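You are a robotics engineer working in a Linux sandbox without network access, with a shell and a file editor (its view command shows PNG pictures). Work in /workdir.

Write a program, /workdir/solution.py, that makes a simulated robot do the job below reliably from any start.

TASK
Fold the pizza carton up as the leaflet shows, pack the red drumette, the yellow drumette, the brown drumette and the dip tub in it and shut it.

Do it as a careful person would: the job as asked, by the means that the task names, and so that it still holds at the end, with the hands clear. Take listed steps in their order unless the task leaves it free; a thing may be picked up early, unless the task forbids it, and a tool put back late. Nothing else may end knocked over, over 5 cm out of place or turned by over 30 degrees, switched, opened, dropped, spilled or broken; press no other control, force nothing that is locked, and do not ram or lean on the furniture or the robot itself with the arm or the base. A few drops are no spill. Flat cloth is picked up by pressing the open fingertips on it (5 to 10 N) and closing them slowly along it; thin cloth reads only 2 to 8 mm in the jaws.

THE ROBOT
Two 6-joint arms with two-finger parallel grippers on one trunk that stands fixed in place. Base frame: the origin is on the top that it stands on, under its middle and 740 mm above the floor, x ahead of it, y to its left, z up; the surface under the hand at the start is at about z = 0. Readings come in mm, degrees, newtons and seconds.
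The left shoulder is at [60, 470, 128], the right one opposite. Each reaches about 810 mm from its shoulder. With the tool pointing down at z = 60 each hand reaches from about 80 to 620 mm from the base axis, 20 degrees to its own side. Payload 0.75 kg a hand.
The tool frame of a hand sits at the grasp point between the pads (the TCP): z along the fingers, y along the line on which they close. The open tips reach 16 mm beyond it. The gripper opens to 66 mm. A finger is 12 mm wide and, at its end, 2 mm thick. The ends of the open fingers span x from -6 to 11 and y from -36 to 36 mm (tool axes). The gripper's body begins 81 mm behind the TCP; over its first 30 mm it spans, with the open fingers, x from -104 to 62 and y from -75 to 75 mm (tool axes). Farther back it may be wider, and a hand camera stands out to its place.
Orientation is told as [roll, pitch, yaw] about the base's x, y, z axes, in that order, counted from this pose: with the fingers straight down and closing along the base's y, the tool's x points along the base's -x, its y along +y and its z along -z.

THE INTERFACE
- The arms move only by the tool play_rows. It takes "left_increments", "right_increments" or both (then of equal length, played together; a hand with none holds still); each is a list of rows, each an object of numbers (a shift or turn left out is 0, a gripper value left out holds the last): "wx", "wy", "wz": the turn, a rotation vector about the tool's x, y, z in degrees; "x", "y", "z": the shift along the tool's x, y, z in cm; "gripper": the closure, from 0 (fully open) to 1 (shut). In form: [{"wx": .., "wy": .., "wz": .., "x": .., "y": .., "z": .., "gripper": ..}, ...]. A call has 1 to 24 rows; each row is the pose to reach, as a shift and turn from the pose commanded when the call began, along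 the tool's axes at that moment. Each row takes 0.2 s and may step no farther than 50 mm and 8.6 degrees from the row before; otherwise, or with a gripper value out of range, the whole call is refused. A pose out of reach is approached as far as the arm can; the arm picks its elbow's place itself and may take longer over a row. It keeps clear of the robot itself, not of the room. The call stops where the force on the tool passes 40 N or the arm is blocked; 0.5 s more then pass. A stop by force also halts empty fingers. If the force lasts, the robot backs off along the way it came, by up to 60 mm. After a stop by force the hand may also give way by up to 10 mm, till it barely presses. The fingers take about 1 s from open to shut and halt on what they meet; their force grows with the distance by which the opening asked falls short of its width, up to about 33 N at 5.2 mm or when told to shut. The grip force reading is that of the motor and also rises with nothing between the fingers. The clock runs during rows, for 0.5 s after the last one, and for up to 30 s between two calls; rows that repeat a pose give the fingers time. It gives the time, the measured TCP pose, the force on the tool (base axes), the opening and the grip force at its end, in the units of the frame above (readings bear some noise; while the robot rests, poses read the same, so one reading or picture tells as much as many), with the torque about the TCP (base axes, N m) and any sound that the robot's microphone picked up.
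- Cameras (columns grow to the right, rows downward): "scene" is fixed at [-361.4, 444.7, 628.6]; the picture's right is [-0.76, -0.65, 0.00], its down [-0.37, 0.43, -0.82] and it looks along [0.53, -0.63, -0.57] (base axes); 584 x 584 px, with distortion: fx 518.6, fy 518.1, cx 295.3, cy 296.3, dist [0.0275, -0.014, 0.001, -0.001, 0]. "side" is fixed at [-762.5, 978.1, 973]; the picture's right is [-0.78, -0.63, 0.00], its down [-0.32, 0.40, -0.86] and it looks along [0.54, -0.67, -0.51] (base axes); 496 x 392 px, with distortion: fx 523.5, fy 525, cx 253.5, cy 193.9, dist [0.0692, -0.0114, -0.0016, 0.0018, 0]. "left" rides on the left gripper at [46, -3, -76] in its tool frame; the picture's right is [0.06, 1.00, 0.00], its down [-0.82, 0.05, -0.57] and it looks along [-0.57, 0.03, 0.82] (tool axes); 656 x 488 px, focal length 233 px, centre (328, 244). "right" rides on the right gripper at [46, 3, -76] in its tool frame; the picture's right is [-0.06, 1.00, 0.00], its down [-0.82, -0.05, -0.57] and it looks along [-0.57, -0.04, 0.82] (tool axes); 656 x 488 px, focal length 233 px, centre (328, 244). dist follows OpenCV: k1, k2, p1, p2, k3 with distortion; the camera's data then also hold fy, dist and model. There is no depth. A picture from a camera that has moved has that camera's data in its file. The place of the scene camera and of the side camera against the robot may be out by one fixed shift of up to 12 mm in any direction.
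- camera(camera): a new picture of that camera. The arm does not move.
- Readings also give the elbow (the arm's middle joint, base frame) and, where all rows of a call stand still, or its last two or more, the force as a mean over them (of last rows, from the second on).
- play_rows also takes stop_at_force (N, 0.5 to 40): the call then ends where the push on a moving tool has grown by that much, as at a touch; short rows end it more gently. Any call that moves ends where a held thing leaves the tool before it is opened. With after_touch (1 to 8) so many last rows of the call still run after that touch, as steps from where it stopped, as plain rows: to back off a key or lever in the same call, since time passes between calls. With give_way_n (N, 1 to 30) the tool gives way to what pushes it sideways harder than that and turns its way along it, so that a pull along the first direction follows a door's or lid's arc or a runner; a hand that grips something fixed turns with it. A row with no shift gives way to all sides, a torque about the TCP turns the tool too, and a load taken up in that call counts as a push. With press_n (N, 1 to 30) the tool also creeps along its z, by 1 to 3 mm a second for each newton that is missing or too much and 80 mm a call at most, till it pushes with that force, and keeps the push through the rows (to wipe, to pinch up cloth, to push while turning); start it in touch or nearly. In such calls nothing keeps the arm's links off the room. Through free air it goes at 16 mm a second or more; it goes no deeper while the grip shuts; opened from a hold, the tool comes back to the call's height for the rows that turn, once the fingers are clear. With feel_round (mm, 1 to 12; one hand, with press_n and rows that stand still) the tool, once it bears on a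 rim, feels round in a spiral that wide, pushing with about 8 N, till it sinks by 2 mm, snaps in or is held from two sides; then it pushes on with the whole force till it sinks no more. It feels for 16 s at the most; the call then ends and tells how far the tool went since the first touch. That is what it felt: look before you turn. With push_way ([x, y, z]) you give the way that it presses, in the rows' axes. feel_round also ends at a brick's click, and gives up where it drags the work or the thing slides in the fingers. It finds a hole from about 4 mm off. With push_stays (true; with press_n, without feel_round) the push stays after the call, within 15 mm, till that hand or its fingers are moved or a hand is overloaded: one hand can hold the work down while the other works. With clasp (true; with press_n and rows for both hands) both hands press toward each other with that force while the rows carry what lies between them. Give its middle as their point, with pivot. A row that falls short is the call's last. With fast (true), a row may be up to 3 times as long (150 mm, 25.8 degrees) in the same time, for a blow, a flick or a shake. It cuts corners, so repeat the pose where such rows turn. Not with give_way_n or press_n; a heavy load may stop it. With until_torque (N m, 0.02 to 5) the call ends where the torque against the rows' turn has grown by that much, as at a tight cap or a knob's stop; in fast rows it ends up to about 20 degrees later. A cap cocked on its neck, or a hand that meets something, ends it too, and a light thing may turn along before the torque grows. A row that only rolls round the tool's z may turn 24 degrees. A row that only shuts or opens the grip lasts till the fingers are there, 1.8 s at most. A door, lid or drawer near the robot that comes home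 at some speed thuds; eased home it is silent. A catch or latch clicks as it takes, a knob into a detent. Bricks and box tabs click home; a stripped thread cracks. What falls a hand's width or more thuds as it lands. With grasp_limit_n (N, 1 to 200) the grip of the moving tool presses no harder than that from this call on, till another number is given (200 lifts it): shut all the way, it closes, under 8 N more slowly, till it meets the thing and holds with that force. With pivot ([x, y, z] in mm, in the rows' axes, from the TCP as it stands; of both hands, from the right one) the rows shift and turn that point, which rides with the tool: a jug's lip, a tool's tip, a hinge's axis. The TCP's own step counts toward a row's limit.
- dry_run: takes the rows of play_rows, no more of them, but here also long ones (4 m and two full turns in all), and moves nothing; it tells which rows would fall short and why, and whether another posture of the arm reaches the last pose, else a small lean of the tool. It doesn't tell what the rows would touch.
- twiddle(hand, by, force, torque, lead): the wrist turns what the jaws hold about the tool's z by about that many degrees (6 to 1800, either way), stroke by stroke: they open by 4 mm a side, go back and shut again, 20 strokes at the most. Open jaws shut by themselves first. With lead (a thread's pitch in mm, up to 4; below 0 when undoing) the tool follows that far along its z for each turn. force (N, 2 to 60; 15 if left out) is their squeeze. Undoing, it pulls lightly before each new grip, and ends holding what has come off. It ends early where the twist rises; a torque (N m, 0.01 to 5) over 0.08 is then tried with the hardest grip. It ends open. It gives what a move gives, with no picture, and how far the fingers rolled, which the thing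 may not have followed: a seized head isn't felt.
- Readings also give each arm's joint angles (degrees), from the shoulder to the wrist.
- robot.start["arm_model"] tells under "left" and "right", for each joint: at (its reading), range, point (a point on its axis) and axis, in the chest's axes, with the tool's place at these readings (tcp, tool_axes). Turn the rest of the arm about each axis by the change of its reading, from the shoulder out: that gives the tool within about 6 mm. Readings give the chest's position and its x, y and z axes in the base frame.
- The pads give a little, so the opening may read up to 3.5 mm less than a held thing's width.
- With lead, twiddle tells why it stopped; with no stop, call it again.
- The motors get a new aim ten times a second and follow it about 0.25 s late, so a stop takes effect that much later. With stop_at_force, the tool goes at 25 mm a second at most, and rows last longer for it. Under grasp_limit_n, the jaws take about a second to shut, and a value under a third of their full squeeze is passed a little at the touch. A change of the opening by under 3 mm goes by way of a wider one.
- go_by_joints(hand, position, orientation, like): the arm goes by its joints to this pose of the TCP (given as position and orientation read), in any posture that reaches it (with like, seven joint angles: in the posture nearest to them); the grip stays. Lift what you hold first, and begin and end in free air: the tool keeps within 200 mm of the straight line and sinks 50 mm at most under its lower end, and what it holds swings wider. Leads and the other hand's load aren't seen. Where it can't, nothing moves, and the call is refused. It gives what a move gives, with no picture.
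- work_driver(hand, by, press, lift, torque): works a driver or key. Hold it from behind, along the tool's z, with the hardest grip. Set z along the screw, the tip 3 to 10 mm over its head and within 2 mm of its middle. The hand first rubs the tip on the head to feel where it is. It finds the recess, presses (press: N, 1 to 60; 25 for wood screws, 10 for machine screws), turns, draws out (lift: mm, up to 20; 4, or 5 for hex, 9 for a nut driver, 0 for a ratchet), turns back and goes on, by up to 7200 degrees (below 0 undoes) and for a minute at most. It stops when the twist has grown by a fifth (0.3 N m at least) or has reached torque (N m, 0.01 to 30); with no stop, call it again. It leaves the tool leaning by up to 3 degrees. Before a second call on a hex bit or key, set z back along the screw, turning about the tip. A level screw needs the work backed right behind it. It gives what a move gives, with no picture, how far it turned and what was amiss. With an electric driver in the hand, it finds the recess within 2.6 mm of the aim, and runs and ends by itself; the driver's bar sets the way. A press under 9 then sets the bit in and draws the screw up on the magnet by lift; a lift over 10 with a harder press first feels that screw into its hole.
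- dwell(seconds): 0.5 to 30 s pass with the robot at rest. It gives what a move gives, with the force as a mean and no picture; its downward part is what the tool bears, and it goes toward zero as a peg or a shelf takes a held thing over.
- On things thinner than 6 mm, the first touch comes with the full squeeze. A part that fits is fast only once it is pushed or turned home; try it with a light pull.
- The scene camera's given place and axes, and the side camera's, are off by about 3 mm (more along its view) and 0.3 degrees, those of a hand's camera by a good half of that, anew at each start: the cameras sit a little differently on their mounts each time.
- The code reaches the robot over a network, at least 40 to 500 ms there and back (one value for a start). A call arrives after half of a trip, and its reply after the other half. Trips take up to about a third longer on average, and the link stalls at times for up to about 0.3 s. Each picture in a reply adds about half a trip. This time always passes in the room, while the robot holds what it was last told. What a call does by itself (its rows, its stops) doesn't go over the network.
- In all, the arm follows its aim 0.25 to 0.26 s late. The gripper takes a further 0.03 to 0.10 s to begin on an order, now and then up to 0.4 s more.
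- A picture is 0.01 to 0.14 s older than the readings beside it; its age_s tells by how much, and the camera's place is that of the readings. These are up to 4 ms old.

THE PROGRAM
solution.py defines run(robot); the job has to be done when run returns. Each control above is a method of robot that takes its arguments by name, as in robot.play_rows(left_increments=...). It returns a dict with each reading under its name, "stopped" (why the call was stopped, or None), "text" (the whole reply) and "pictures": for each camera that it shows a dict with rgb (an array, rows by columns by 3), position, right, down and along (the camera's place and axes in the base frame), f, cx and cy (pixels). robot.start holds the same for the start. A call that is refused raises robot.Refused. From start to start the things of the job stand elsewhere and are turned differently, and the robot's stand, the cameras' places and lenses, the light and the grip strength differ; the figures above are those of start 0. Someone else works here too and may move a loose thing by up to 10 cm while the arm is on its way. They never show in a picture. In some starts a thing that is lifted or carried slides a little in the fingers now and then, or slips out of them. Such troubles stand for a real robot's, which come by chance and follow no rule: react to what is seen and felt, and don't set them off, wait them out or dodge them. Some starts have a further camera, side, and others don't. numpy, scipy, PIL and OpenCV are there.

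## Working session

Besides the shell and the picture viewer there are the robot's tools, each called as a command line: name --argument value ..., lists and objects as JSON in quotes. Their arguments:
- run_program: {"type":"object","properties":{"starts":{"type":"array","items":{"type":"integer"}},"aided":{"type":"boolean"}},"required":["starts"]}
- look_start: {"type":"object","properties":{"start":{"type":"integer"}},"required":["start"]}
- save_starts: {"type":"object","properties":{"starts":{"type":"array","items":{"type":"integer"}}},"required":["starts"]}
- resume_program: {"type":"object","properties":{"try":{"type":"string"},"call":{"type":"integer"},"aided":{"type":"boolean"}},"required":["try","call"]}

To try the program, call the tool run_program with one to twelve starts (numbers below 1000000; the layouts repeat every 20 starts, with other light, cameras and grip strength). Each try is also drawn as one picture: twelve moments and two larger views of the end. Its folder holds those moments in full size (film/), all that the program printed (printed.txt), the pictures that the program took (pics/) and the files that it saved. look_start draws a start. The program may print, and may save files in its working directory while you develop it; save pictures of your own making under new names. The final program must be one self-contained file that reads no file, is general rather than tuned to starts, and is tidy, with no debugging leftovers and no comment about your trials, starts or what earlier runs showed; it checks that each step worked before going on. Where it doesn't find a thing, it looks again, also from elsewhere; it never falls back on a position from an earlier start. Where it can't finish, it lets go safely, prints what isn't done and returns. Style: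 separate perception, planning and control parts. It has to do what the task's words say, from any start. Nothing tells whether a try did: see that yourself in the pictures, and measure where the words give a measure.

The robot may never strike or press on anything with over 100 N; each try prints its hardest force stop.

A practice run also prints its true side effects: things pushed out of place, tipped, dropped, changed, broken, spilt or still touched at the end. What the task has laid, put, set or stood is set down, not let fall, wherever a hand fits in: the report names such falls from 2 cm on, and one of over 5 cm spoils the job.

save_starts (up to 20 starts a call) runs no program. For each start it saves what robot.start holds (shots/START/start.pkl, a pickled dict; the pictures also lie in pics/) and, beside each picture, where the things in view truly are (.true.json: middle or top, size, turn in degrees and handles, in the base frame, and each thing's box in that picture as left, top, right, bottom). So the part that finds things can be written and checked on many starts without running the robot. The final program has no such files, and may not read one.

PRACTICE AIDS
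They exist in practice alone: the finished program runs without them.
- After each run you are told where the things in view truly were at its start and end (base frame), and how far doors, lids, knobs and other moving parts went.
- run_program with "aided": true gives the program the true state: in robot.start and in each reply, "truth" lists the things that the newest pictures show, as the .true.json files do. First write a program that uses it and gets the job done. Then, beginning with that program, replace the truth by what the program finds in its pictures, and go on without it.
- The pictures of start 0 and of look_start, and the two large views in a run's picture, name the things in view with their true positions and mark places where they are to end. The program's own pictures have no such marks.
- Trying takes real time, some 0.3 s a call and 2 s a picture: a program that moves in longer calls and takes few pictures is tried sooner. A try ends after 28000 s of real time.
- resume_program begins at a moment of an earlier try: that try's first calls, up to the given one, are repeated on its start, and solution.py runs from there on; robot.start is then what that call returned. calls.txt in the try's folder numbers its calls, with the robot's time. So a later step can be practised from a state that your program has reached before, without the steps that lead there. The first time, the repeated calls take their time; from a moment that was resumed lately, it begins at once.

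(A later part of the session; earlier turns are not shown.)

```bash
cd /workdir; cat p/f_moves.py
```

```text
# ======================================================================================
# Planning: the hands' moves for each stage, in the carton's frame
# ======================================================================================

BERTHS = {"red drumette": (-47, -23, 90), "yellow drumette": (0, -23, -90), "brown drumette": (47, -23, 90), TUB: (24, 47, 90)}
CARRY_HEIGHT = 72.0
BACK_SWING = 104.0


class Step(NamedTuple):
    """A pose, an opening and a downward push to go to; what is None stays as it is."""
    pose: np.ndarray = None
    opening: float = None
    push: float = None
    speed: float = 25.0  # mm a row
    spin: float = 6.0  # degrees a row


def crease_frame(name, angles, along=0.0):
    """On a panel's crease, at the underside of its parent: x across the crease, z to the inside."""
    return panel_frames(angles)[PANELS[name]["parent"]] @ PANELS[name]["crease"] @ pose(along * Y)


def astride(frame, flip, angle, depth, sway=0.0):
    """Fingers on both sides of a panel at this angle, their tips so far from its crease."""
    panel = frame @ pose(CARD / 2 * Z, turn(-Y, angle - 90))
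    return panel @ with_tip_at(depth * Z, turn(X, sway) @ pointing(90 * flip))


def between_tips(tip, other, flip, way):
    """Tool pose with the two fingertips at these points, pointing as nearly as it can this way."""
    y = flip * (tip - other) / norm(tip - other)
    x = np.cross(y, way) / norm(np.cross(y, way))
    return with_tip_at((tip + other) / 2, np.c_[x, y, np.cross(x, y)])


class Pinch(NamedTuple):
    """A hand across a crease: one fingertip on the card inside it, one at the panel's edge."""
    frame: np.ndarray
    flip: int

    def inner(self, roll, opening, x, z=CARD):
        return self.frame @ with_tip_at([x, 0, z], turn(-Y, roll) @ pointing(90 * self.flip), self.flip * opening / 2)

    def outer(self, roll, opening, x, z=0.0):
        return self.inner(roll, -opening, x, z)


def clear_of_carton(options, *shapes):
    """The options with which the gripper's body stays off the carton, as it is folded in these shapes."""
    radii, card = GRIPPER_BALLS[FINGER_BALLS:, 3], cKDTree(carton_points(*shapes))
    return [option for option in options if (card.query(option.gripper[:, FINGER_BALLS:])[0] - radii).min() > 3]


def rests(angles, spots, leans):
    """Ways to rest the fingertips on flat card, at any of these spots."""
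    return clear_of_carton([fixed_to_carton(hand, [with_tip_at((*spot, z), pointing(yaw, *lean)) for z in (CARD + 75, CARD)], "rest", lean[0])
                            for hand in HANDS for spot in spots for yaw in (0, 90, 180, 270) for lean in leans(yaw)], angles)


def holds(angles, upright=False, later=None):
    """The ways to grip the standing walls."""
    walls = dict.fromkeys(handles(angles), 0.0)
    if angles["inner wall"] > 80:
        walls["front wall"] = 3.3  # it is folded double
    found = []
    for (name, inward), flip, along, sway in itertools.product(walls.items(), (1, -1), (0, -45, 45), (0, -20, 20, -40, 40)):
        if abs(along - 0.7 * sway) <= 60:  # else the fingers would lean into a corner
            frame = crease_frame(name, angles, along) @ pose(-inward * X)
            tools = [astride(frame, flip, angle, depth, sway) for angle in [min(angles[name] + 8, 90)] + [91] * upright for depth in (76, 24)]
            found += [fixed_to_carton(hand, tools, name, abs(sway) + abs(along) / 3) for hand in HANDS]
    return clear_of_carton(found, angles, later or angles)


def slide_holds(angles):
    """The ways to move the carton: by a wall, or else, without turning it, with the fingertips on what lies flat."""
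    spots = [(0, 0), (-40, -40), (40, -40), (-40, 40), (40, 40)]
    spots += [spot for wall, spot in (("back wall", (0, 190)), ("front wall", (-45, -130)), ("front wall", (45, -130))) if angles[wall] < 4]
    return holds(angles) + [rest._replace(cost=rest.cost + 150)
                            for rest in rests(angles, spots, lambda yaw: [(0, 0), (25, yaw), (25, yaw + 180)])]


def viewpoint(room, hand, mount, points, card, yaws):
    """The tool pose from which a hand's camera has the best view of these points."""
    middle = points.mean(0) * [1, 1, 0]
    heading = atan2(*(SHOULDER[hand] - middle)[1::-1])
    back, aside, height, yaw, lean = np.array(list(itertools.product(range(-60, 361, 60), (-70, 0, 70), (110, 170, 230), yaws, (0, 20, 35)))).T
    rot = pointing(heading + 180 + yaw, lean, heading)
    tools = pose(middle + np.c_[back, aside, height] @ turn(Z, heading).T - rot @ FINGERTIP, rot)
    gaps = (cKDTree(card).query(apply(tools, GRIPPER_BALLS[:, :3]))[0] - GRIPPER_BALLS[:, 3]).min(1)
    seen = apply(inv(tools @ mount), points)
    x, y, z = np.moveaxis(seen, -1, 0)
    in_view = (np.abs(x) < 1.3 * z) & (-z < y) & (y < 0.1 * z)
    for share in np.arange(0.1, 0.8, 0.1):
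        in_view &= room.gap(points + share * ((tools @ mount)[:, None, :3, 3] - points)) > 0
    worth = (in_view * (200 / np.maximum(norm(seen, axis=-1), 200)) ** 2).mean(1) * (1 - np.abs(yaw - np.mean(yaws)) / 500)
    worth *= (room.ease(hand, tools[:, None]) > 0.7) & (gaps > 30) & (norm(tools[:, :2, 3] - SHOULDER[hand][:2], axis=1) > 215)
    if worth.max() < 0.02:
        raise Trouble(f"the {hand} hand has no view of it")
    return tools[worth.argmax()]


def held_need(angles, options, later=None, upright=False, **more):
    """One hand works while the other holds a wall."""
    later = {**angles, **(later or {})}
    return Need(carton_points(angles, later), options, holds(angles, upright, later), **more)


def pinch_need(name, angles):
    """Room to raise a panel; the blank drifts inward on the way."""
    width, drift = PANEL_WIDTH[name], 10 + max(0.0, 40 - angles[name]) / 2
    alongs = {"side": (20, -20, 50, -50), "wing": (0, -25, 25), "flap": (0, -45, 45)}[name.split()[-1]]
    options = []
    for hand, flip, along in itertools.product(HANDS, (1, -1), alongs):
        frame = crease_frame(name, angles, along)
        pinch = Pinch(frame, flip)
        tools = [pinch.outer(-5, 66, width + 8, 70), pinch.outer(-5, 66, width + 8), pinch.inner(45, 45, -15)]
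        if name != "flap":
            tools.append(astride(frame, flip, 142, 14))
        if "wing" in name:
            tools.append(pinch.inner(45, 22, -40))
        options.append(fixed_to_carton(hand, tools, (flip, along), abs(along) / 3))
    points = carton_points(*({**angles, name: angle} for angle in (angles[name], 45, 90, 135)))
    return Need(np.vstack([points, points - drift * crease_frame(name, angles)[:3, 0]]), clear_of_carton(options, angles))


def ear_arc(name, angles):
    """Fingertip points that sweep an ear in. They follow the ear with its side a little short of upright."""
    side = name.split()[0] + " side"
    crease = PANELS[name]["crease"]
    touched = (crease[:3, 3] + 43 * crease[:3, 0]) * [132 / 116, 1, 0]

    def tip(angle, off):
        return apply(panel_frames({side: max(77, angles[side]), name: angle})[name], touched - off * Z) - 20 * Z

    first, top = max(0.0, angles[name] - 5), 178 if "back" in name else 150
    arc = [tip(first, 30 - first / 10)] + [tip(angle, 8) for angle in np.linspace(first, top, 11)]
    back = [tip(top - 30, 8), tip(top - 60, 8), tip(top - 85, 14)]
    return np.array([arc[0] + 55 * Z, *arc, *back, back[-1] + 55 * Z])


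def ear_need(name, angles):
    tips = ear_arc(name, angles)[[0, 1, 5, 8, 12, 16]]
    return held_need(angles, [leaning_home(hand, tips, yaw, lean, (yaw, lean))
                              for hand in HANDS for yaw in (-90, -45, 0, 45, 90) for lean in (0, 20)])


def front_point(wall, bend, far, off):
    """The point so far along the inner wall and so far off its outer face. The wall top's crease gives first."""
    top = min(bend - min(bend / 2, 12), 88)
    return apply(panel_frames({"front wall": wall, "wall top": top, "inner wall": bend - top})["inner wall"], [0, -141.2 - far, -off])


def front_lift(flip, along, steepest):
    """Tool poses with which one finger gets under the front's edge, swings the front wall up and creases the wall top."""
    def under(wall, bend=0.0, off=0.0):
        slope = np.clip(0.8 * wall + 0.25 * bend + 12, 52, steepest)
        _, y, z = front_point(wall, bend, 34, off + 12 * max(0.0, sin(slope - 6 - wall - bend)))
        return pinch.outer(slope - 90, 60, -86.5 - y, max(4.0, z))

    pinch = Pinch(crease_frame("front wall", {}, along), flip)
    ready = pinch.outer(-38, 60, 116, 4)
    return np.array([shifted(ready, 50 * Z), ready, *(under(wall, min(wall / 2, 14)) for wall in range(0, 91, 10)),
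                     *(under(93, bend) for bend in (35, 55, 72, 86)), under(88, 60), under(65, 42), under(46, 36, 22)])


def lift_need(angles):
    options = [fixed_to_carton(hand, front_lift(*how)[[0, 1, 2, 6, 11, 15, 18]], how, abs(how[1]) / 3)
               for hand in HANDS for how in itertools.product((1, -1), (0, -42, 42), (58, 90))]
    return held_need(angles, options, {"front wall": 45}, upright=True)


def front_roll(angles, flip, sign):
    """Steps with which one finger rolls the inner wall over. The other first pushes the nearer side upright, so that
    its ear sinks under the wall top, and then goes round to back the front wall."""
    def step(wall, bend, far, off, lean, other=None):
        tip = front_point(wall, bend, far, off) + 62 * sign * X
        other = tip + [57 * sign, 3, -27] if other is None else np.array(other) * [sign, 1, 1]
        return Step(between_tips(tip, other, flip, turn(X, lean) @ -Z), norm(tip - other), speed=7)

    wall, bend = angles["front wall"], angles["wall top"] + angles["inner wall"]
    far = np.interp(bend, (50, 90), (30, -6))  # an inner wall that is far over already is met at its crease
    touch = step(wall, bend, far, 6, np.clip(70 - 0.6 * (wall + bend), 14, 38))
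    return [touch._replace(pose=shifted(touch.pose, [0, -30, 50]), speed=25),
            touch._replace(pose=shifted(touch.pose, [0, -24, 0]), speed=15), touch,
            step(65, bend + 10, far, 3, 14), step(78, max(56, bend), far / 2 + 17, 2, 6), step(89, max(72, bend), 33, 1, 0),
            step(89, max(74, bend), 33, 1, 0, (92, -56, 38)), step(90, max(88, bend), 34, 0, 0, (92, -56, 37)),
            step(90, 104, 35, 0, 0, (92, -56, 34)), step(90, 120, 35, 2, 0, (94, -60, 30)), step(90, 122, 35, 2, 0, (103, -82, 30)),
            step(90, 123, 35, 1, 0, (95, -100, 30)), step(90, 125, 35, 1, 0, (77, -99, 30)), step(90, 135, 37, 1, 0, (63, -93, 26)),
            step(90, 144, 39, 1, 0, (62, -91, 20)), step(90, 152, 41, 1, 0, (62, -91, 16)), step(90, 160, 41, 1, 0, (62, -92, 15))]


def front_grip(flip, sign, depth):
    return astride(crease_frame("front wall", {}, 62 * sign) @ pose(-1.5 * X), flip, 100 if depth < 20 else 90, depth)


def roll_need(angles):
    def tools(flip, sign):
        steps = front_roll(angles, flip, sign)
        return [steps[i].pose for i in (0, 1, 4, 6, 9, 11, 16)] + [front_grip(flip, sign, depth) for depth in (11, 70)]

    options = [fixed_to_carton(hand, tools(flip, sign), (flip, sign)) for hand in HANDS for flip in (1, -1) for sign in (1, -1)]
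    return held_need(angles, options, upright=True, fits=lambda option, hold: hold.how == SIDES[option.how[1] > 0])


def press_need(angles):
    return Need(carton_points(angles), [
        fixed_to_carton(hand, [with_tip_at((x, -83, z), turn(Y, sway) @ pointing(yaw)) for z in (90, 51)], cost=abs(x) + abs(sway))
        for hand in HANDS for x in (0, -30, 30) for yaw in (90, -90) for sway in (0, -20, 20)])


def back_lift(angles, flip, along):
    """Tool poses with which one finger gets under the flap and swings the lid up by it."""
    pinch, flap = Pinch(crease_frame("back wall", {}, along), flip), angles["flap"]

    def under(swing, off=0.0):
        slope, lid = np.clip(0.5 * swing + 50, 52, 100), max(min(swing / 4, 10), swing - 91)
        shape = {"back wall": swing - lid, "lid": lid, "flap": flap + min(swing, 6)}
        off += 18 * max(0.0, sin(slope - 6 - swing - flap))
        _, y, z = apply(panel_frames(shape)["flap"], [0, 316, -off])
        return pinch.outer(slope - 90, 56, y - 86.5, max(4.0, z))

    ready, rest = shifted(under(0), 24 * Y), springs_back_to(90) + springs_back_to(BACK_SWING - 90)
    return np.array([shifted(ready, 50 * Z), ready, *map(under, np.linspace(0, BACK_SWING, 15)),
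                     *map(under, np.linspace(BACK_SWING, rest, 7)[1:]), under(rest - 4, 25)])


def back_need(angles):
    options = [fixed_to_carton(hand, back_lift(angles, flip, along)[[0, 1, 2, 6, 10, 13, 16]], (flip, along), abs(along) / 3)
               for hand in HANDS for flip in (1, -1) for along in (0, -50, 50)]
    shapes = [{**angles, "back wall": wall, "lid": lid} for wall, lid in ((0, 0), (25, 0), (55, 0), (90, BACK_SWING - 90))]
    pins = rests(shapes[-1], [(0, 10), (-40, 10), (40, 10)], lambda yaw: [(20, -90), (25, -45), (25, -135), (30, -10), (30, -170)])
    return Need(carton_points(*shapes), options, pins)


def grips(name):
    """(tool pose in the thing's frame, cost): across the thick end of a drumette, or across the tub."""
    tip = (0, 0, 13) if name == TUB else (-17, 0, 6)
    return [(with_tip_at(tip, turn(Y, sway) @ pointing(yaw)), abs(sway)) for yaw in (0, 180) for sway in (0, -18, 18, -32, 32)]


def picks(room, name, thing, card=np.empty((0, 3))):
    """The ways to pick a thing up, clear of these points of the carton: (hand, turn about the thing, grip, cost)."""
    found = []
    for hand, spun, (grip, cost) in itertools.product(HANDS, range(0, 360, 30) if name == TUB else [0], grips(name)):
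        tool = thing @ pose(rot=turn(Z, spun)) @ grip
        ease = room.ease(hand, np.array([[shifted(tool, CARRY_HEIGHT * Z), tool]]), (name, "dish"))[0]
        gap = (cdist(card, apply(tool, GRIPPER_BALLS[:, :3])) - GRIPPER_BALLS[:, 3]).min(initial=99)
        found.append((hand, spun, grip, cost + Need.price(min(ease, gap / AT_EASE["gap"]))))
    return sorted((pick for pick in found if pick[3] < np.inf), key=lambda pick: pick[3])


def pack_need(name, ways_to_pick, angles):
    x, y, yaw = BERTHS[name]
    best = {}
    for (hand, spun, grip, cost), about in itertools.product(ways_to_pick[::-1], (0, 180)):
        tool = pose((x, y, CARD), turn(Z, yaw + about)) @ grip
        best[hand, about, grip.tobytes()] = fixed_to_carton(hand, [shifted(tool, CARRY_HEIGHT * Z), tool], (spun, grip), cost + about / 10)
    points = carton_points(angles)
    elbow_room = points[np.abs(points[:, 1]) < 90] * [1.2, 1.2, 1]
    return Need(np.vstack([points, elbow_room]), clear_of_carton(best.values(), angles))


def tub_move(room, tub, card, swept):
    """(way to pick it, tool pose where it is put): takes the tub far from where the carton will pass. The table may
    end just beyond the right arm's foot."""
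    spots = np.array(list(itertools.product(range(0, 551, 25), range(-450, 601, 25), [0])), float)
    free = np.minimum(cKDTree(swept).query(spots[:, :2])[0], 1.5 * room.gap(spots + 20 * Z, (TUB,)))
    costs = 0.05 * norm(spots - tub[:3, 3], axis=1) - np.minimum(free, 130)
    spots, costs = spots[free > 50], costs[free > 50]
    found, seen = (np.inf,), set()
    for hand, spun, grip, cost in picks(room, TUB, tub, card):
        if (hand, grip.tobytes()) not in seen and len(spots):
            seen.add((hand, grip.tobytes()))
            for about in range(0, 360, 30):
                tools = pose(spots, turn(Z, about)) @ grip
                ease = room.ease(hand, np.stack([pose(CARRY_HEIGHT * Z) @ tools, tools], 1), (TUB,))
                prices = costs + (cost + Need.price(ease)) / 4
                if prices.min() < found[0]:
                    found = prices.min(), (hand, spun, grip), tools[prices.argmin()]
    return found[1:]


def dish_drags(room, dish, shifts):
    """For each shift of the dish: (cost, hand, fingertips' pose in its frame), with the tips between the drumettes."""
    found = [(np.inf, None, None)] * len(shifts)
    for hand, y, yaw, lean in itertools.product(HANDS, (-31, 31), (90, -90), (0, -20, 20)):
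        above, down = (with_tip_at((0, y, DISH_FLOOR + z), pointing(yaw, lean)) for z in (75, 0))
        tools = pose(shifts[:, None] * np.array([0, 0, 0.5, 1, 1])[:, None]) @ dish @ np.array([above, down, down, down, above])
        costs = abs(lean) + Need.price(room.ease(hand, tools, ("dish", TUB)))
        found = [min(old, (cost, hand, down), key=lambda drag: drag[0]) for old, cost in zip(found, costs)]
    return found


def dish_points():
    return np.array(list(itertools.product(np.linspace(-62, 62, 6), np.linspace(-100, 100, 9), [12])))


def dish_shift(room, dish, card, swept):
    """The shift that takes the dish, in a straight line, far from where the carton will pass."""
    shifts = np.array(list(itertools.product(range(-200, 401, 25), range(-100, 501, 25), [0])), float)
    passed = apply(dish, dish_points()) + shifts[:, None, None] * np.linspace(0.1, 1, 10)[:, None, None]
    gaps = np.minimum(room.gap(passed, ("dish", TUB)), cKDTree(card[:, :2]).query(passed[..., :2])[0]).min((1, 2))
    able = (gaps > 12) & (passed[:, -1, :, 0].min(1) > TABLE_EDGE + 20)
    free = cKDTree(swept).query(passed[able, -1, :, :2])[0].min(1)
    costs = 0.12 * norm(shifts[able], axis=1) - np.minimum(free, 70) + [drag[0] / 4 for drag in dish_drags(room, dish, shifts[able])]
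    return shifts[able][costs.argmin()] if np.isfinite(costs).any() else None


def flap_point(wall, lid, flap, x, off):
    """A point off the flap's outer face, two thirds of the way to its edge."""
    return apply(panel_frames({"back wall": wall, "lid": lid, "flap": flap})["flap"], [x, 322, -off])


def lid_swing(angles, x, yaw, lean, towards):
    """Steps with which the rear hand swings the lid over by its flap, and later stands behind the back wall."""
    def step(tip, share=1.0, speed=16):
        return Step(with_tip_at(tip, pointing(yaw, lean * share, towards)), speed=speed)

    wall, lid, flap = (angles[name] for name in ("back wall", "lid", "flap"))
    shapes = [*np.linspace((wall, lid), (90, min(lid + 14, 48)), 6), *np.linspace((90, min(lid + 14, 48)), (90, 62), 5)[1:]]
    ready = flap_point(wall, lid, flap, -1.3 * x, 28)
    swing = [step(ready + 50 * Z, 0), step(ready, 0)]
    swing += [step(flap_point(*shape, flap + 6, -1.3 * x, 4), share) for shape, share in zip(shapes, np.linspace(0, 1, 10))]
    back = [step((-1.3 * x, -55, 155)), step((0, 70, 110)), step((x, 108, 75)), step((x, 106, 30), speed=12), step((x, 93, 30), speed=4)]
    return swing, back


def flap_tuck(angles, x, flip, sway):
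    """Steps with which the front hand rests on the front wall, takes the lid over, pokes the flap in behind the
    inner wall, and presses the lid down with its other finger."""
    def step(tip, lean, opening, speed):
        rot = turn(Y, sway) @ turn(X, lean) @ pointing(90 - 90 * flip)
        return Step(with_tip_at(tip, rot, -flip * opening / 2), opening, speed=speed)

    flap = angles["flap"]
    rest = [step((x, -85, z), 40, 3, speed) for z, speed in ((95, 25), (59, 12), (51, 3))]
    take = [step((x, -122, 72), 38, 10, 14), step((x, -130, 125), 34, 25, 14), step(flap_point(90, 62, flap, x, 22), 30, 46, 14),
            step(flap_point(90, 64, flap + 9, x, 1), 30, 46, 5)]
    tuck = [step(flap_point(90, lid, angle, x, 1), 30, 46, 4) for lid, angle in ((65, 72), (67, 86), (69, 100), (72, 110), (76, 110), (79, 106))]
    press = [step((x, y, z), lean, 40, 4) for y, z, lean in ((-79, 55, 24), (-84, 57, 12), (-86, 59, -4))]
    return rest, take, tuck, press


def shut_need(angles):
    options, helpers = [], []
    for x in (-40, 40):
        for yaw, leaning in itertools.product((0, 90, 180, 270), ((18, 90), (25, 90 + x), (25, 90 + 2 * x))):
            swing, back = lid_swing(angles, x, yaw, *leaning)
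            steps = swing[0], swing[1], swing[7], swing[-1], swing[-1], back[-1], back[-1]
            options += [fixed_to_carton(hand, [step.pose for step in steps], (x, yaw, *leaning), leaning[0]) for hand in HANDS]
        for flip, sway in itertools.product((1, -1), (0, -22, 22)):
            rest, take, tuck, press = flap_tuck(angles, x, flip, sway)
            steps = rest[0], rest[2], rest[2], rest[2], take[2], tuck[3], press[-1]
            helpers += [fixed_to_carton(hand, [step.pose for step in steps], (x, flip, sway), abs(sway)) for hand in HANDS]
    shapes = [angles] + [{**angles, "back wall": wall, "lid": lid} for wall, lid in ((60, 10), (90, 15), (90, 60))]
    return Need(carton_points(*shapes), options, helpers, lambda option, helper: option.how[0] == helper.how[0], in_step=True)


def leaflet_stages(ways_to_pick):
    """The job's stages in the leaflet's order; within a group the order is free."""
    def panels(names, need, angle):
        return [Stage(name, functools.partial(need, name), {name: angle}) for name in names]

    def packing(name):
        return [Stage(name, lambda angles: pack_need(name, ways_to_pick(name), angles), {})]

    return [panels(SIDES, pinch_need, 70), panels(FRONT_EARS, ear_need, 72),
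            [Stage("front wall", lift_need, {"front wall": 46, "wall top": 33})],
            [Stage("inner wall", roll_need, dict.fromkeys(LOCKED, 90))], [Stage("tabs", press_need, {})],
            panels(("right back ear", "left back ear"), ear_need, 88),
            panels(("right wing", "left wing"), pinch_need, 96) + panels(["flap"], pinch_need, 45),
            [Stage("back wall", back_need, {"back wall": 30})], *map(packing, BERTHS),
            [Stage("lid", shut_need, {"back wall": 88, "lid": 90, "flap": 88})]]
```

```bash
cd /workdir; cat p/l_eyes.py p/dev.py; cat ed.py vw.py st.py rp.py
```

```text
# ======================================================================================
# Perception: keeping track of everything
# ======================================================================================


class Eyes:
    """Takes the pictures, and keeps the estimate, the things' poses and the room up to date."""

    def __init__(self, robot, estimate, room):
        self.robot, self.estimate, self.room = robot, estimate, room
        self.rng = np.random.default_rng(0)
        self.views = [View(name, picture, estimate) for name, picture in robot.start["pictures"].items()]
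        self.things, self.packed = {}, set()
        self.before, self.handled = estimate.x.copy(), False  # the state at the last look; was the carton touched since?
        self.unsure = set()  # panels that were moved and haven't been seen well since
        self.shapes = []  # the rival outcomes of the last move, if it has several
        self.locked = False  # the tabs hold the front and the sides square

    def look(self, *cameras):
        self.views = [View(name, self.robot.camera(camera=name)["pictures"][name], self.estimate) for name in cameras]
        return self.views

    def _note(self, name, found):
        if name == "dish" and found[:3, 0] @ self.things.get(name, found)[:3, 0] < 0:
            found = found @ pose(rot=turn(Z, 180))  # it looks the same both ways
        self.things[name] = found
        x, y, _ = apply(inv(self.estimate.carton), found[:3, 3])
        self.packed.discard(name)
        if abs(x) < 70 and abs(y) < 62 and self.estimate.angles()["front wall"] > 80:
            self.packed.add(name)
        elif name in SOLIDS:
            self.room.set(name, SOLIDS[name](found))

    def find(self, name, views):
        """Tells if a thing is found in these pictures."""
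        if name == "leaflet":
            found, share, area = fit_thing(views, name, leaflet_places())
            found = found if share > 0.7 and area > 300 else None
        else:
            near = [name, *DRUMETTES] if name == "dish" else [name]
            found = sight_thing(views, name, [self.things[other][:3, 3] for other in near if other in self.things])
        if found is not None:
            self._note(name, found)
        return found is not None

    def spot(self, hand, name, *others):
        """Has a close look at a thing, and at others that may be near it."""
        views = self.look(hand)
        for other in others:
            self.find(other, views)
        if not self.find(name, views):
            raise Trouble(f"the {name} isn't where it was")

    def find_blank(self, views):
        """Tells if the flat blank is found in these pictures."""
        estimate, fits = self.estimate, []
        for view in views:
            for place in blank_places(view, 8 if view.name == "scene" else 3):
                x, cov = estimate.x.copy(), estimate.cov.copy()
                x[estimate.PLACE] = place
                cov[estimate.PLACE, estimate.PLACE] += np.diag([18, 18, 3]) ** 2
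                fits.append(align([view], x, cov, self.rng) + (view,))
        x, cov, _, view = max(fits, key=lambda fit: fit[2])
        found = match_quality([view], x) > 0.8
        if found:
            estimate.x, estimate.cov, self.before = x, cov, x.copy()
        return found

    def expect(self, place, mm, degrees, angles=None, otherwise=()):
        """Takes in what a move should have done to the carton, how far that may be out, and how else it may have ended."""
        estimate = self.estimate
        self.handled, self.shapes = True, [angles, *otherwise] if otherwise else []
        estimate.x[estimate.PLACE] += np.r_[place[:2] - estimate.place[:2], wrap(place[2] - estimate.place[2])]
        estimate.doubt(estimate.PLACE, [mm, mm, degrees])
        for panel, angle in (angles or {}).items():
            estimate.reset(panel, angle, 8)
            self.unsure.add(panel)

    def _allow_for_creep(self, hands):
        """The arms' errors change with their posture, and folded card creeps, unless the front locks it."""
        estimate, angles = self.estimate, self.estimate.angles(self.before)
        creep = 2.5 if self.handled else 1.0
        estimate.doubt(estimate.PLACE, [1.5, 1.5, 0.5])
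        estimate.doubt(estimate.ANGLES, [0.3 if angle < 4 else 1.0 if panel in FRONT[1:] else creep for panel, angle in angles.items()])
        for panel in LOCKED if self.locked else ():
            estimate.reset(panel, 90, 1.5)
            self.unsure.discard(panel)
        for first in (12 * HANDS.index(hand) for hand in hands):
            estimate.doubt(slice(first, first + 12), [0.06] * 6 + [0] * 3 + [0.2] * 3)

    def _fit(self, views):
        fits = []
        for shape in self.shapes or [{}]:
            for panel, angle in shape.items():
                self.estimate.reset(panel, angle, 8)
            fits.append(fit_carton(views, self.estimate, self.unsure, self.before, self.rng))
        return max(fits, key=lambda fit: fit[0])

    def _seek(self, views):
        """Looks for the carton between where it was and where it should be, and all around."""
        estimate = self.estimate
        expected = estimate.x.copy(), estimate.cov.copy()
        guesses = list(np.linspace(self.before, estimate.x, 5))
        for shift in itertools.product((-100, -50, 0, 50, 100), (-100, -50, 0, 50, 100), (-20, 0, 20)):
            guesses.append(estimate.x.copy())
            guesses[-1][estimate.PLACE] += shift
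        estimate.doubt(estimate.PLACE, [22, 22, 8])
        fits = [align(views, guess, estimate.cov, self.rng, reaches=(30,)) for guess in guesses]
        estimate.x[estimate.PLACE] = max(fits, key=lambda fit: fit[2])[0][estimate.PLACE]
        fit = self._fit(views)
        estimate.x, estimate.cov = expected
        return fit

    def check(self, *hands):
        """Has a look at the carton with these hands' cameras, and from afar if it was handled or seems to have moved."""
        estimate = self.estimate
        views = self.look(*hands, "scene") if self.handled or not hands else self.look(*hands)
        self._allow_for_creep(hands)
        best = self._fit(views)
        if not is_convincing(views, best[1]) and views[-1].name != "scene":
            self.views = views = views + self.look("scene")
            best = self._fit(views)
        if not is_convincing(views, best[1]):
            best = max(best, self._seek(views), key=lambda fit: fit[0])
        if best[0] < 0.6:
            raise Trouble("the carton isn't seen")
        _, estimate.x, estimate.cov = best
        self.before, self.handled = estimate.x.copy(), False
        self.unsure = {panel for panel in self.unsure if estimate.spread(panel) > 4}

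# ---------------------------------------------------------------- dev
import pickle,base64,traceback,time
LOG=open('log.txt','w')
def log(*a): _print(*a,file=LOG,flush=True,end='; ')
_print=print
def print(*a,**k): log('PRINT',str(a[0]).replace('the force on the tool passed its limit at','force').split('(the readings')[0][:90])
def f1(v): return '['+' '.join(f'{x:.1f}' for x in v)+']'
def f0(v): return '['+' '.join(f'{x:.0f}'.replace('-0','0') if abs(x)<.5 else f'{x:.0f}' for x in v)+']'
SHORT={'left side':'LS','right side':'RS','left front ear':'LFE','right front ear':'RFE','left back ear':'LBE','right back ear':'RBE','front wall':'FW','wall top':'WT','inner wall':'IW','back wall':'BW','lid':'LID','flap':'FL','left wing':'LW','right wing':'RW'}
TRUE={k:'pizza carton '+{'flap':'lid flap','left wing':'left lid wing','right wing':'right lid wing'}.get(k,k) for k in SHORT}
def short(n): return SHORT.get(n,n[:3])
class Spy:
    """robot wrapper that keeps the newest truth and counts calls"""
    def __init__(s,robot,n=0):
        s.r=robot; s.start=robot.start; s.Refused=robot.Refused; s.th={}; s.n=n; s.now={}; s.keep(robot.start)
    def keep(s,r):
        t={t['name']:t for t in r.get('truth') or []}; s.now.update(t); s.th.update(t); return r
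    def __getattr__(s,k):
        def call(**a):
            if k!='camera': s.now={}
            r=getattr(s.r,k)(**a); s.n+=1
            extra={k:str(v)[:70] for k,v in r.items() if k not in('text','truth','pictures','time_s','stopped') and not k.startswith(('left_','right_','chest','left joints','right joints','stops so','stopped in')) and v}
            if extra: log('!',s.n,*extra.values())
            return s.keep(r)
        return call
    def angles(s): return {k:s.th[v]['now'] for k,v in TRUE.items() if v in s.th}
    def place(s):
        t=s.th.get('pizza carton'); return np.array([*t['centre'][:2],t['yaw']],float) if t else None
    def tr(s):
        t=s.now.get('pizza carton'); o=''
        if t: o+=f"C{f0(t['centre'])} y{t['yaw']%360:.0f} "+(f"t{t['tilt']} " if t['tilt'] else '')
        return o+' '.join(f"{SHORT[k]}{s.now[v]['now']:.0f}" for k,v in TRUE.items() if v in s.now and abs(s.now[v]['now'])>1.5)
class DevEyes(Eyes):
    said=None
    def record(s,what,pre):
        r=s.robot; pics={v.name:{**v.picture,'rgb':cv2.imencode('.png',v.picture['rgb'])[1].tobytes()} for v in s.views}; a=s.job.arms
        pickle.dump(dict(n=r.n,what=what,pics=pics,pre=pre,x=s.estimate.x.copy(),mount=s.estimate.mount,place=r.place(),angles=r.angles(),live=list(r.now),seen=dict(s.things),
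            things={n:t for n,t in r.th.items() if 'carton' not in n},q={h:a.joints(h) for h in HANDS}),open(f'rec_{r.n:04d}.pkl','wb'))
    def check(s,*hands):
        e=s.estimate; r=s.robot; pre=(e.x.copy(),e.cov.copy(),s.before,set(s.unsure),s.handled); t0=time.process_time()
        try: super().check(*hands)
        finally: s.record('check',pre)
        A=e.angles(); T={k:v for k,v in r.angles().items() if TRUE[k] in r.now}; o=[]; s.said=s.said or dict.fromkeys(A,0)
        for k,a in A.items():
            bad=k in T and abs(T[k]-a)>6 and not(k in FRONT[1:] and a>60)
            if abs(a-s.said[k])>7 or bad: o.append(f'{SHORT[k]}{a:.0f}'+(f'({T[k]:.0f})' if bad else '')+'?'*(k in s.unsure)); s.said[k]=a
        if 'pizza carton' in r.now:
            d=e.place-r.place(); d[2]=wrap(d[2])
            if norm(d[:2])>9 or abs(d[2])>2.5: o.append('err'+f0(d))
        d=e.place-pre[0][e.PLACE]
        if norm(d[:2])>22 or abs(d[2])>7: o.append('surprise'+f0(d))
        q=match_quality(s.views,e.x)
        if q<1.0: o.append(f'q{q:.1f}')
        if time.process_time()-t0>25: o.append(f'{time.process_time()-t0:.0f}s')
        if o: log(r.n,*o)
        s.job.dump()
    def spot(s,hand,name,*others):
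        try: super().spot(hand,name,*others)
        finally: s.record(name,None)
        log(s.robot.n,s.tell(name))
    def tell(s,name):
        t=s.robot.th.get('oblong dish' if name=='dish' else name); p=place_of(s.things[name])
        if not t: return name[:3]+'@'+f0(p)
        d=p-[*t['centre'][:2],t['yaw']]; d[2]=0 if name==TUB else wrap(2*d[2])/2 if name=='dish' else wrap(d[2])
        return name[:3]+(f0(d) if norm(d)>5 else '')+(f" tilt{t['tilt']}" if t['tilt'] and t['tilt']>8 else '')
class DevJob(Job):
    def dump(s):
        a=s.arms; reply={k:v for k,v in a.reply.items() if k not in('pictures','truth','text')}; e=s.eyes
        st=(a.robot.n,s.estimate.__dict__,{h:x.__dict__ for h,x in a.arm.items()},reply,a.robot.th,[x.name for x in s.done],s.dish_way,s.parked,a.clicks,e.things,e.packed,e.unsure,s.held)
        open(f'state_{a.robot.n}.txt','w').write(base64.b64encode(pickle.dumps(st)).decode())
    def state(s,h):
        Ci=inv(s.estimate.carton); T=s.arms.tool(h); G=s.arms.goal(h); rd=lambda k:s.arms.reading(h,k)
        return f"{h[0].upper()}{f0(apply(Ci@T,FINGERTIP))} e{f0(Ci[:3,:3]@(T[:3,3]-G[:3,3]))} F{f0(Ci[:3,:3]@rd('wrist_force'))} o{rd('opening')} g{rd('gripper_force'):.0f}"
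def make_job(robot,state):
    spy=Spy(robot); room=Room()
    if state is None: est=Estimate(robot.start); arms=Arms(spy,est); eyes=DevEyes(spy,est,room); w=DevJob(arms,eyes,room)
    else:
        est=Estimate.__new__(Estimate); arms=Arms.__new__(Arms); arms.robot=spy; arms.estimate=est; arms.arm={}
        spy.n,est.__dict__,arm,arms.reply,th,names,home,parked,arms.clicks,things,packed,unsure,held=pickle.loads(base64.b64decode(state)); spy.th={**th,**spy.th}
        for h in HANDS: arms.arm[h]=Arm.__new__(Arm); arms.arm[h].__dict__=arm[h]
        eyes=DevEyes(spy,est,room); w=DevJob(arms,eyes,room); eyes.things,eyes.packed,eyes.unsure,w.held,w.dish_way,w.parked=things,packed,unsure,held,home if isinstance(home,list) else [],parked; eyes.locked=arms.clicks>0; w.presses=int('tabs' in names)
        for n in SOLIDS:
            if n not in packed and not(held and held[0]==n): room.set(n,SOLIDS[n](things[n]))
        st={x.name:x for g in w.planner.groups for x in g}; w.done=[st[n] for n in names]
    eyes.job=w; plan0=Planner.plan; said=[None]
    def plan(*a):
        p=plan0(*a)
        t='none' if p is None else f">{f0(p.way[-1])}" if len(p.way)>1 else f"{p.option.hand[0]}{str(p.option.how if not isinstance(p.option.how,tuple) else [x for x in p.option.how if np.isscalar(x)]).replace(' ','')}{short(p.helper.how) if p.helper and isinstance(p.helper.how,str) else ''}"
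        if t!=said[0]: log(t+(f' {p.ease:.2f}' if p and p.ease<.7 else ''))
        said[0]=t; return p
    Planner.plan=plan
    return w
def trace_all(w,test=lambda paths:True,only=None):
    mv=w.arms.move
    def move(paths,*a,**k):
        try: return mv(paths,*a,**k)
        finally:
            if test(paths):
                t=w.arms.robot.tr()
                if only: t=' '.join(x for x in t.replace(' -','_-').split() if x.startswith(only))
                log(w.arms.robot.n,' '.join(w.state(h)+f' p{w.arms.arm[h].push:.0f}' for h in paths),'|',t)
    w.arms.move=move
def fine(w,keep,n=2,least=3,cam='scene'):
    mv=w.move
    def move(h,steps,**k):
        if len(steps)<least: return mv(h,steps,**k)
        for i in range(0,len(steps),n):
            mv(h,steps[i:i+n],**k)
            if cam: w.arms.robot.camera(camera=cam)
            log(w.arms.robot.n,w.state(h),'|',*[x for x in w.arms.robot.tr().replace(' -','_-').split() if x.startswith(keep)])
    w.move=move
def guarded(w,body):
    t0=time.time()
    try: body()
    except Trouble as t: log('END',t)
    except Exception: log(traceback.format_exc()[-900:])
    log('done',[short(x.name) for x in w.done][-1:],w.arms.robot.n,f'{time.time()-t0:.0f}s cpu {time.process_time():.0f}')
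def sub(f,a,b,n=1):
    s=open('/workdir/p/'+f).read(); assert s.count(a)>=1,(f,a); open('/workdir/p/'+f,'w').write(s.replace(a,b,n))
def between(f,a,b,new):
    s=open('/workdir/p/'+f).read(); i=s.index(a); j=s.index(b,i) if b else len(s); open('/workdir/p/'+f,'w').write(s[:i]+new+s[j:])
# vw.py run n[:cam] ... -> tmp/m.png  (scene pictures are cropped round the carton)
import sys; from rec import *
run=sys.argv[1]; ims=[]; labs=[]
for a in sys.argv[2:]:
    if '_' in a: run=a; continue
    n,_,cam=a.partition(':'); r=load(f'/workdir/runs/{run}/rec_{int(n):04d}.pkl')
    for k,p in r['pics'].items():
        if cam and k[0]!=cam: continue
        im=p['rgb']
        if k=='scene':
            d=np.array([*r['place'][:2],25])-p['position']; u=p['cx']+p['f']*(d@p['right'])/(d@p['along']); v=p['cy']+p['f']*(d@p['down'])/(d@p['along'])
            u,v=int(np.clip(u-122,0,584-244)),int(np.clip(v-92,0,584-184)); im=cv2.resize(im[v:v+184,u:u+244],(656,488),interpolation=cv2.INTER_CUBIC)
        ims.append(im); labs.append(f'{run[-2:]} {n} {k}')
sheet(ims,3 if len(ims)>4 else 2,0.75,labels=labs)
# loads a dumped state offline
from off import *
import base64,os,glob
os.makedirs('/workdir/tmp/fk',exist_ok=True); _c=os.getcwd(); os.chdir('/workdir/tmp/fk'); exec(open('/workdir/p/dev.py').read(),G); os.chdir(_c)
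def job(run,n):
    class R: start={'pictures':{}}; Refused=KeyError
    return G['make_job'](R,open(f'/workdir/runs/{run}/state_{n}.txt').read())
# replay helper for new-format records
from off import *
from rec import load,recs,sheet
import time
SH={'left side':'LS','right side':'RS','left front ear':'LFE','right front ear':'RFE','left back ear':'LBE','right back ear':'RBE','front wall':'FW','wall top':'WT','inner wall':'IW','back wall':'BW','lid':'LID','flap':'FL','left wing':'LW','right wing':'RW'}
def eyes_for(r):
    est=Estimate.__new__(Estimate); est.mount=r['mount']
    if r['pre']: est.x,est.cov=r['pre'][0].copy(),r['pre'][1].copy()
    else: est.x=r['x'].copy(); est.cov=np.eye(len(est.x))
    class R:
        start={'pictures':{}}
        def camera(s,camera): 
            if camera not in r['pics']: raise KeyError(camera)
            return {'pictures':r['pics']}
    class Rm:
        def set(*a): pass
    e=Eyes(R(),est,Rm())
    if r['pre']: e.before,e.unsure,e.handled=r['pre'][2],set(r['pre'][3]),r['pre'][4]
    e.things=dict(r['seen']); e.views=[View(k,p,est) for k,p in r['pics'].items()]
    return e
def R_(run,n): return load(f'/workdir/runs/{run}/rec_{n:04d}.pkl')
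def say(est,r,x=None):
    x=est.x if x is None else x; d=x[est.PLACE]-r['place']; d[2]=wrap(d[2])
    return f0(d)+' '+' '.join(f"{SH[k]}{a:.0f}"+(f"({r['angles'][k]:.0f})" if k in r['angles'] and abs(r['angles'][k]-a)>6 else '') for k,a in est.angles(x).items() if abs(a)>5 or abs(r['angles'].get(k,0))>5)
```

```bash
cd /workdir; for s in 63 72 66 71 75 68; do echo "== $s"; cat runs/093_start$s/log.txt; echo; done
```

```text
== 63
lea dip red[-7 -3 18] bro[2 -6 -1] dis yel; 24 dip; 26 dip; 28 dip; 35 dip; >[210 -205 179]; r[-1,20]; 82 RS12; 94 RS29; 106 RS49; 115 RS66; r[1,20]; 130 LS14; 144 LS27; 157 LS39; 167 LS68; >[165 -175 140]; l[-45,0]LS; 186 RFE15; l[-45,20]LS; 199 RFE70; >[210 -175 135]; r[-90,0]RS; 220 LFE7?; 231 RS76; 236 RS67 LFE73; l[-1,42,58]RS; 245 RS91; 254 FW47 WT25? RS66; >[240 -160 130]; 263 WT27(21)?; l[1,1]LS 0.69; 266 WT29(21)?; 271 FW40(47) WT36(21) LS86 LFE74(86); 285 FW93 WT86? IW104? RS89 RFE87 LFE90?; 289 WT69?; 292 WT82?; rNone; 295 FW86; 301 WT73?; 318 WT65; END tabs: no success in 3 tries; done ['IW'] 318 674s cpu 89; 
== 72
7 err[-11 2 -1]; 11 err[-10 0 -1]; 15 err[-5 9 0]; 18 err[-10 -1 1]; 20 err[-11 0 1]; 22 err[-10 1 0]; lea[1 -15 2] dip[-6 -3 0] red[-10 -6 -3] yel[-11 -6 4] bro[-10 -5 -2] dis[-8 -4 1]; 26 dip[21 0 0]; 28 dip[19 -2 0]; 30 dip[18 -1 0]; PRINT putting the tub aside: stopped in row 10 (right hand): the held thing left the tool; the c; 39 err[-20 -23 0] surprise[-10 -24 -1]; >[135 -220 160]; 52 surprise[15 27 3] q0.9; 63 q0.9; r[-1,20]; 66 err[14 1 1] q0.8; 93 RS8; >[165 -220 158]; PRINT right side: stopped in row 2 (right hand): force 40 N ; r[-1,20] 0.50; 118 RS26; 130 RS38; 139 RS69; r[1,20]; PRINT left side: stopped in row 4 (right hand): force 40 N ; 169 LS26; 181 LS36; >[135 -205 150]; r[1,20]; 199 LS69; >[165 -190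 135]; r[-90,0]RS; 216 RS77; 221 LFE75; l[-90,20]LS; 229 RS69; 234 RFE72; l[-1,42,58]RS; 243 RS89; 252 FW45 WT24(15) RS70; >[195 -160 140]; 255 WT24(15); 260 WT24(15); l[1,1]LS; 263 WT21(15); 268 LS86 LFE69(86); PRINT inner wall: stopped in row 18 (left hand): the arm was blocked; the commanded pose is now ; 278 FW63(50) WT20(36)? IW1(14)? LS68; 282 FW63(50) WT31? IW2(14)?; 285 FW58(50) WT39? IW-5(14)?; l[-1,1]LS; 288 FW57(50) WT42(36)? IW-6(14)?; 293 WT49(36)? IW-8(14)? LS87 LFE72(86); 307 FW94(65) WT80? IW99? RS79 RFE93(86) LFE99(85) err[-13 -19 0] surprise[-19 -19 0] 69s; 311 FW52 WT42(49)? IW57? RFE80 LS72 LFE66(81) surprise[12 19 1] 42s; 314 WT38(49) LFE90(81); l[1,1]LS; 317 WT40(49) RS71 RFE72(80) LFE77; 322 WT39(49) RFE61(79) LS84 LFE76(84); ! 323 row 19 (row 19: the arm would meet the robot's body; short by 3.0 mm a; PRINT inner wall: left hand out of reach, approached as far as the arm can; 330 WT37(51)? RFE77 LS70; 335 WT37(51)?; 338 WT43(51) IW57(47); l[-1,1]LS; 341 WT43(51) IW57(47); 346 WT43(51) IW58(47) LS85? LFE73(86); ! 347 row 20 (row 20: the arm would meet the robot's body; short by 6.0 mm a; PRINT inner wall: left hand out of reach, approached as far as the arm can; 354 WT41(50)? RFE68(77)? LS69 LFE69(77)?; 359 WT40(50)? IW55(47)? RFE68(77)? LFE70(77)?; 362 LFE68(77)?; END inner wall: no success in 4 tries; done ['FW'] 362 1177s cpu 279; 
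== 66
lea dip[-5 3 0] red[-1 5 -5] yel[-5 8 -6] bro dis; 21 dip; 23 dip; 30 dip; 32 dis; 48 dis; 50 dis[11 5 0]; 56 dis; r[1,-20] 0.44; 71 LS11; >[15 -175 163]; r[1,-20]; 94 LS28; 122 LS69; >[195 155 260]; >[225 170 275]; >[180 170 260]; l[1,20]; 162 RS13; 174 RS26; 185 RS55; >[195 200 260]; l[1,20]; 202 RS69; l[-90,20]RS 0.61; 216 RFE70; >[195 140 265]; l[-45,0]RS; 234 RS77; 239 LFE69; l[-1,-42,58]RS; 243 RS70; 249 RS87; 258 FW48 WT30(23) RS70; l[-1,-1]RS; 263 WT30(23); 268 RS86 RFE69(86); ! 276 click, click; 282 FW89 WT90 IW90 RFE90 LS90 LFE90; lNone; >[195 140 275]; r[0,20]LS; 313 RBE87; l[0,0]RS; 326 LBE85; l[1,-25]; 342 RW10; l[1,0]; 355 RW26; 368 RW63; 383 RW96; 409 LW26; 421 LW39; 433 LW70; 447 LW96; l[-1,0]; 464 FL12 LBE80(86); 466 LBE80(86); 477 FL27; 487 FL44; >[240 80 325]; l[-1,-50]res; 511 BW27; >[390 95 325]; lleftside; 522 dis[-8 -1 0]; 537 dis[-6 2 -1]; 540 dis[-5 1 -1]; 546 dis[-5 1 -1]; l[0] 0.50; 548 red[-6 1 -1]; 550 red[-5 1 -1]; 558 red[-6 -1 -1]; 560 yel[-6 1 0]; 562 yel[-5 1 2]; 570 yel[-5 0 -0]; 572 bro; 574 bro; 582 bro[-6 -3 -0]; >[405 95 325]; l[0]; 591 dip; 593 dip; 601 dip; >[195 -10 290]; l[40,90,25,130]; 629 WT32(86) BW91 LID59 FL60(51); 640 WT90 BW84 LID82 FL89 q0.9; >[120 -175 200] 0.38; PRINT lid: stopped in row 5 (right hand): force 59 N ; 647 FL95(88); >[225 5 285] 0.32; 654 surprise[-18 -23 0] q0.8; PRINT lid: stopped in row 6 (left hand): force 49 N ; 663 FL100(88)? surprise[-19 -28 -4] q1.0; 666 FL112(88) q0.9; PRINT lid: stopped in row 5 (right hand): force 64 N ; 669 FL115(88) q0.9; END lid: no success in 4 tries; done ['dip'] 669 1600s cpu 198; 
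== 71
lea dip red yel bro dis; 21 dip; 23 dip; 30 dip; r[1,-20]; 48 LS12; 61 LS28; 73 LS40; 82 LS68; >[180 -220 150]; >[135 -175 205]; r[-1,20]; 107 RS9; 119 RS25; 131 RS37; 140 RS69; >[165 -175 205]; r[90,20]LS; r[-45,20]LS; 175 RFE74; >[120 -160 205]; l[90,0]RS; 190 RS82; 195 RS77(70) LFE73; >[120 -205 175]; l[-1,-42,58]RS; 210 RS91; 219 FW50 WT12 RS88(70)?; >[135 -160 205]; 222 RS70; l[-1,-1]RS; 234 RS87 RFE77(87); ! 241 click, click; 248 FW89 WT89 IW89 RFE90 LS90 LFE91; lNone; r[0,0]FW; 272 RBE83; r[-45,0]FW; 286 LBE86; >[90 -175 225]; r[1,0]; 309 FL12; 326 FL27; 340 FL37; >[75 -190 240]; r[-1,-25]; 361 LW11; 376 LW25; 389 LW37; 398 LW69; 414 LW99; >[60 -205 240]; none; PRINT right wing: there is no room for it; r[1,25]; PRINT right wing: the right hand finds nothing to rest on; PRINT right wing: the right hand finds nothing to rest on; PRINT right wing: the right hand finds nothing to rest on; PRINT right wing: the right hand finds nothing to rest on; PRINT right wing: the right hand finds nothing to rest on; PRINT right wing: the right hand finds nothing to rest on; PRINT right wing: the right hand finds nothing to rest on; PRINT right wing: the right hand finds nothing to rest on; PRINT right wing: the right hand finds nothing to rest on; PRINT right wing: the right hand finds nothing to rest on; PRINT right wing: the right hand finds nothing to rest on; PRINT right wing: the right hand finds nothing to rest on; PRINT right wing: the right hand finds nothing to rest on; END right wing: no success in 14 tries; done ['LW'] 585 1076s cpu 74; 
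== 75
lea dip[-5 4 0] red[0 -6 2] yel bro[4 0 12] dis[-1 5 2]; 21 dip; 23 dip; 30 dip; >[75 -145 180]; r[1,-20]; 55 LS11; 67 LS26; 79 LS37; 89 LS71; >[75 35 90]; l[-1,-50]; 118 RS13; 130 RS26; >[60 35 90]; l[-1,-50]; 152 RS56; 163 RS67; l[-45,20]LS; 176 RFE74; r[-90,0]RS; 189 LFE72; l[1,42,58]LS 0.50; 197 LS90; 206 FW50 WT17 LS70 LW8; >[120 -10 85]; l[-1,1]LS; 224 LS89 LFE82 LW6(0); PRINT inner wall: stopped in row 24 (left hand): force 43 N ; 234 WT28(44)? IW10(1)? LS71 LFE72; 239 WT32(44)?; 242 WT35(44)?; 246 WT36(44)?; 251 WT36(44)? LS91 LFE76(87); ! 256 the held thing left the tool; the commanded pose is now the measured o; ! 261 click, click; 266 FW89 WT90 IW90 RS89 RFE90 LFE90; lNone; >[195 5 90]; l[90,0]LS; 296 RBE85; r[-90,20]RS; 311 LBE79; 325 LBE90; >[195 5 130]; r[-1,0]; r[-1,-25]; 372 LW29; 386 LW39; 397 LW67; 411 LW92; >[195 50 160]; r[-1,25]; 436 RW8; 450 RW26; r[-1,0]; 463 RW39; 472 RW67; 488 RW95; >[210 -10 145]; r[1,0]; 509 FL11; 523 FL28; 543 FL38; >[225 -10 130] 0.50; r[-1,50]res 0.49; 568 BW28; l[0] 0.56; 572 red; 574 red[-4 4 2]; 582 red; 584 yel[-6 1 0]; 586 yel[-6 0 0]; 594 yel; 597 bro[-5 2 0]; 599 bro[-5 2 0]; 607 bro[-3 4 2]; l[300] 0.38; 610 dip[-3 4 0]; 612 dip[-3 4 0]; 620 dip; r[40,180,18,90]; 631 BW87 LID61 FL57; 642 LID98(66)? FL88(32)? q0.7; 646 BW85(62) LID96(55)? FL88(33)? err[-9 -3 1] q0.9; 650 BW59(51) LID40(49) FL61(33); 661 FL51(42) RBE75; 670 BW24 FL82? RBE83; 674 FL64?; 684 BW43 FL46; 693 BW25 LID31 FL93?; r[40,0,25,130] 0.69; 697 FL62; 715 FL94?; END lid: no success in 4 tries; done ['dip'] 715 1461s cpu 134; 
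== 68
lea[4 4 -1] dip red bro[-6 9 -56] dis[-6 2 1] yel; 28 dip; 30 dip; 37 dip; 39 dis; 58 dis; 60 dis; 66 dis; >[45 -160 177]; PRINT left side: stopped in row 3 (right hand): force 40 N ; >[75 -205 177]; r[1,20]; 106 LS-3(4); 121 LS14; 135 LS27; 145 LS43; 156 LS68; >[120 -175 150]; r[-1,20]; 179 RS10; 192 RS27; 205 RS38; 216 RS71; >[195 -145 150]; l[-45,0]LS; 238 RFE76; l[-45,20]RS 0.51; 253 LFE69; l[-1,0,58]RS; 261 RS98(90) RFE81(75); 270 FW47 WT24 RS78(71); >[195 -40 140]; 279 RS70; l[1,1]LS; 281 RFE74; 286 LS89 LFE67(87); ! 293 click, click; 300 FW89 WT90 IW90 RS90 RFE90 LFE90; lNone; >[225 -40 150]; r[0,20]FW; 329 RBE86; r[-90,0]RS; 342 LBE84; r[-1,0]; 357 RW10; 370 RW24; 383 RW38; 392 RW71; 407 RW96; r[1,0]; 421 LW9?; 437 LW24; 450 LW43; 461 LW66; 476 LW90; r[1,-45]; 501 FL9; r[1,0]; 513 FL27; 534 FL39; >[255 -25 125] 0.50; r[-1,50]res 0.50; 559 BW26; >[480 20 -55]; lleftside; 585 dis; 603 dis; 605 dis; 612 dis; >[435 80 -5]; l[0]; 621 red; 623 red; 631 red; 633 yel; 635 yel; 643 yel; 645 bro; 647 bro; 655 bro; 657 dip; 659 dip; 668 dip; >[405 110 10]; 675 FL47; l[-40,0,18,90]; 686 BW95 LID51(58) FL45(59); 695 BW102(87) LID78(92) FL83; >[330 155 10] 0.37; 700 BW102(87) LID78(92) FL81(87); 705 BW101(88) LID76(95) q1.0; 708 BW102(88) LID77(95); 713 BW100(88) LID76(94) q0.8; 716 BW101(88) LID76(94) RW97(104) err[1 4 3] q0.8; 721 BW104(88) LID76(94) q0.8; none; PRINT lid: there is no room for it; 723 BW104(88) LID76(94) FL78(84) RW97(104) err[-2 9 3] q0.8; PRINT lid: there is no room for it; 725 BW105(88) LID69(94) RW97(104) q0.9; PRINT lid: there is no room for it; 727 BW104(88) LID101(94) FL65(84) RW97(105) LW82 q0.9; done ['LID'] 728 1586s cpu 227; 
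```

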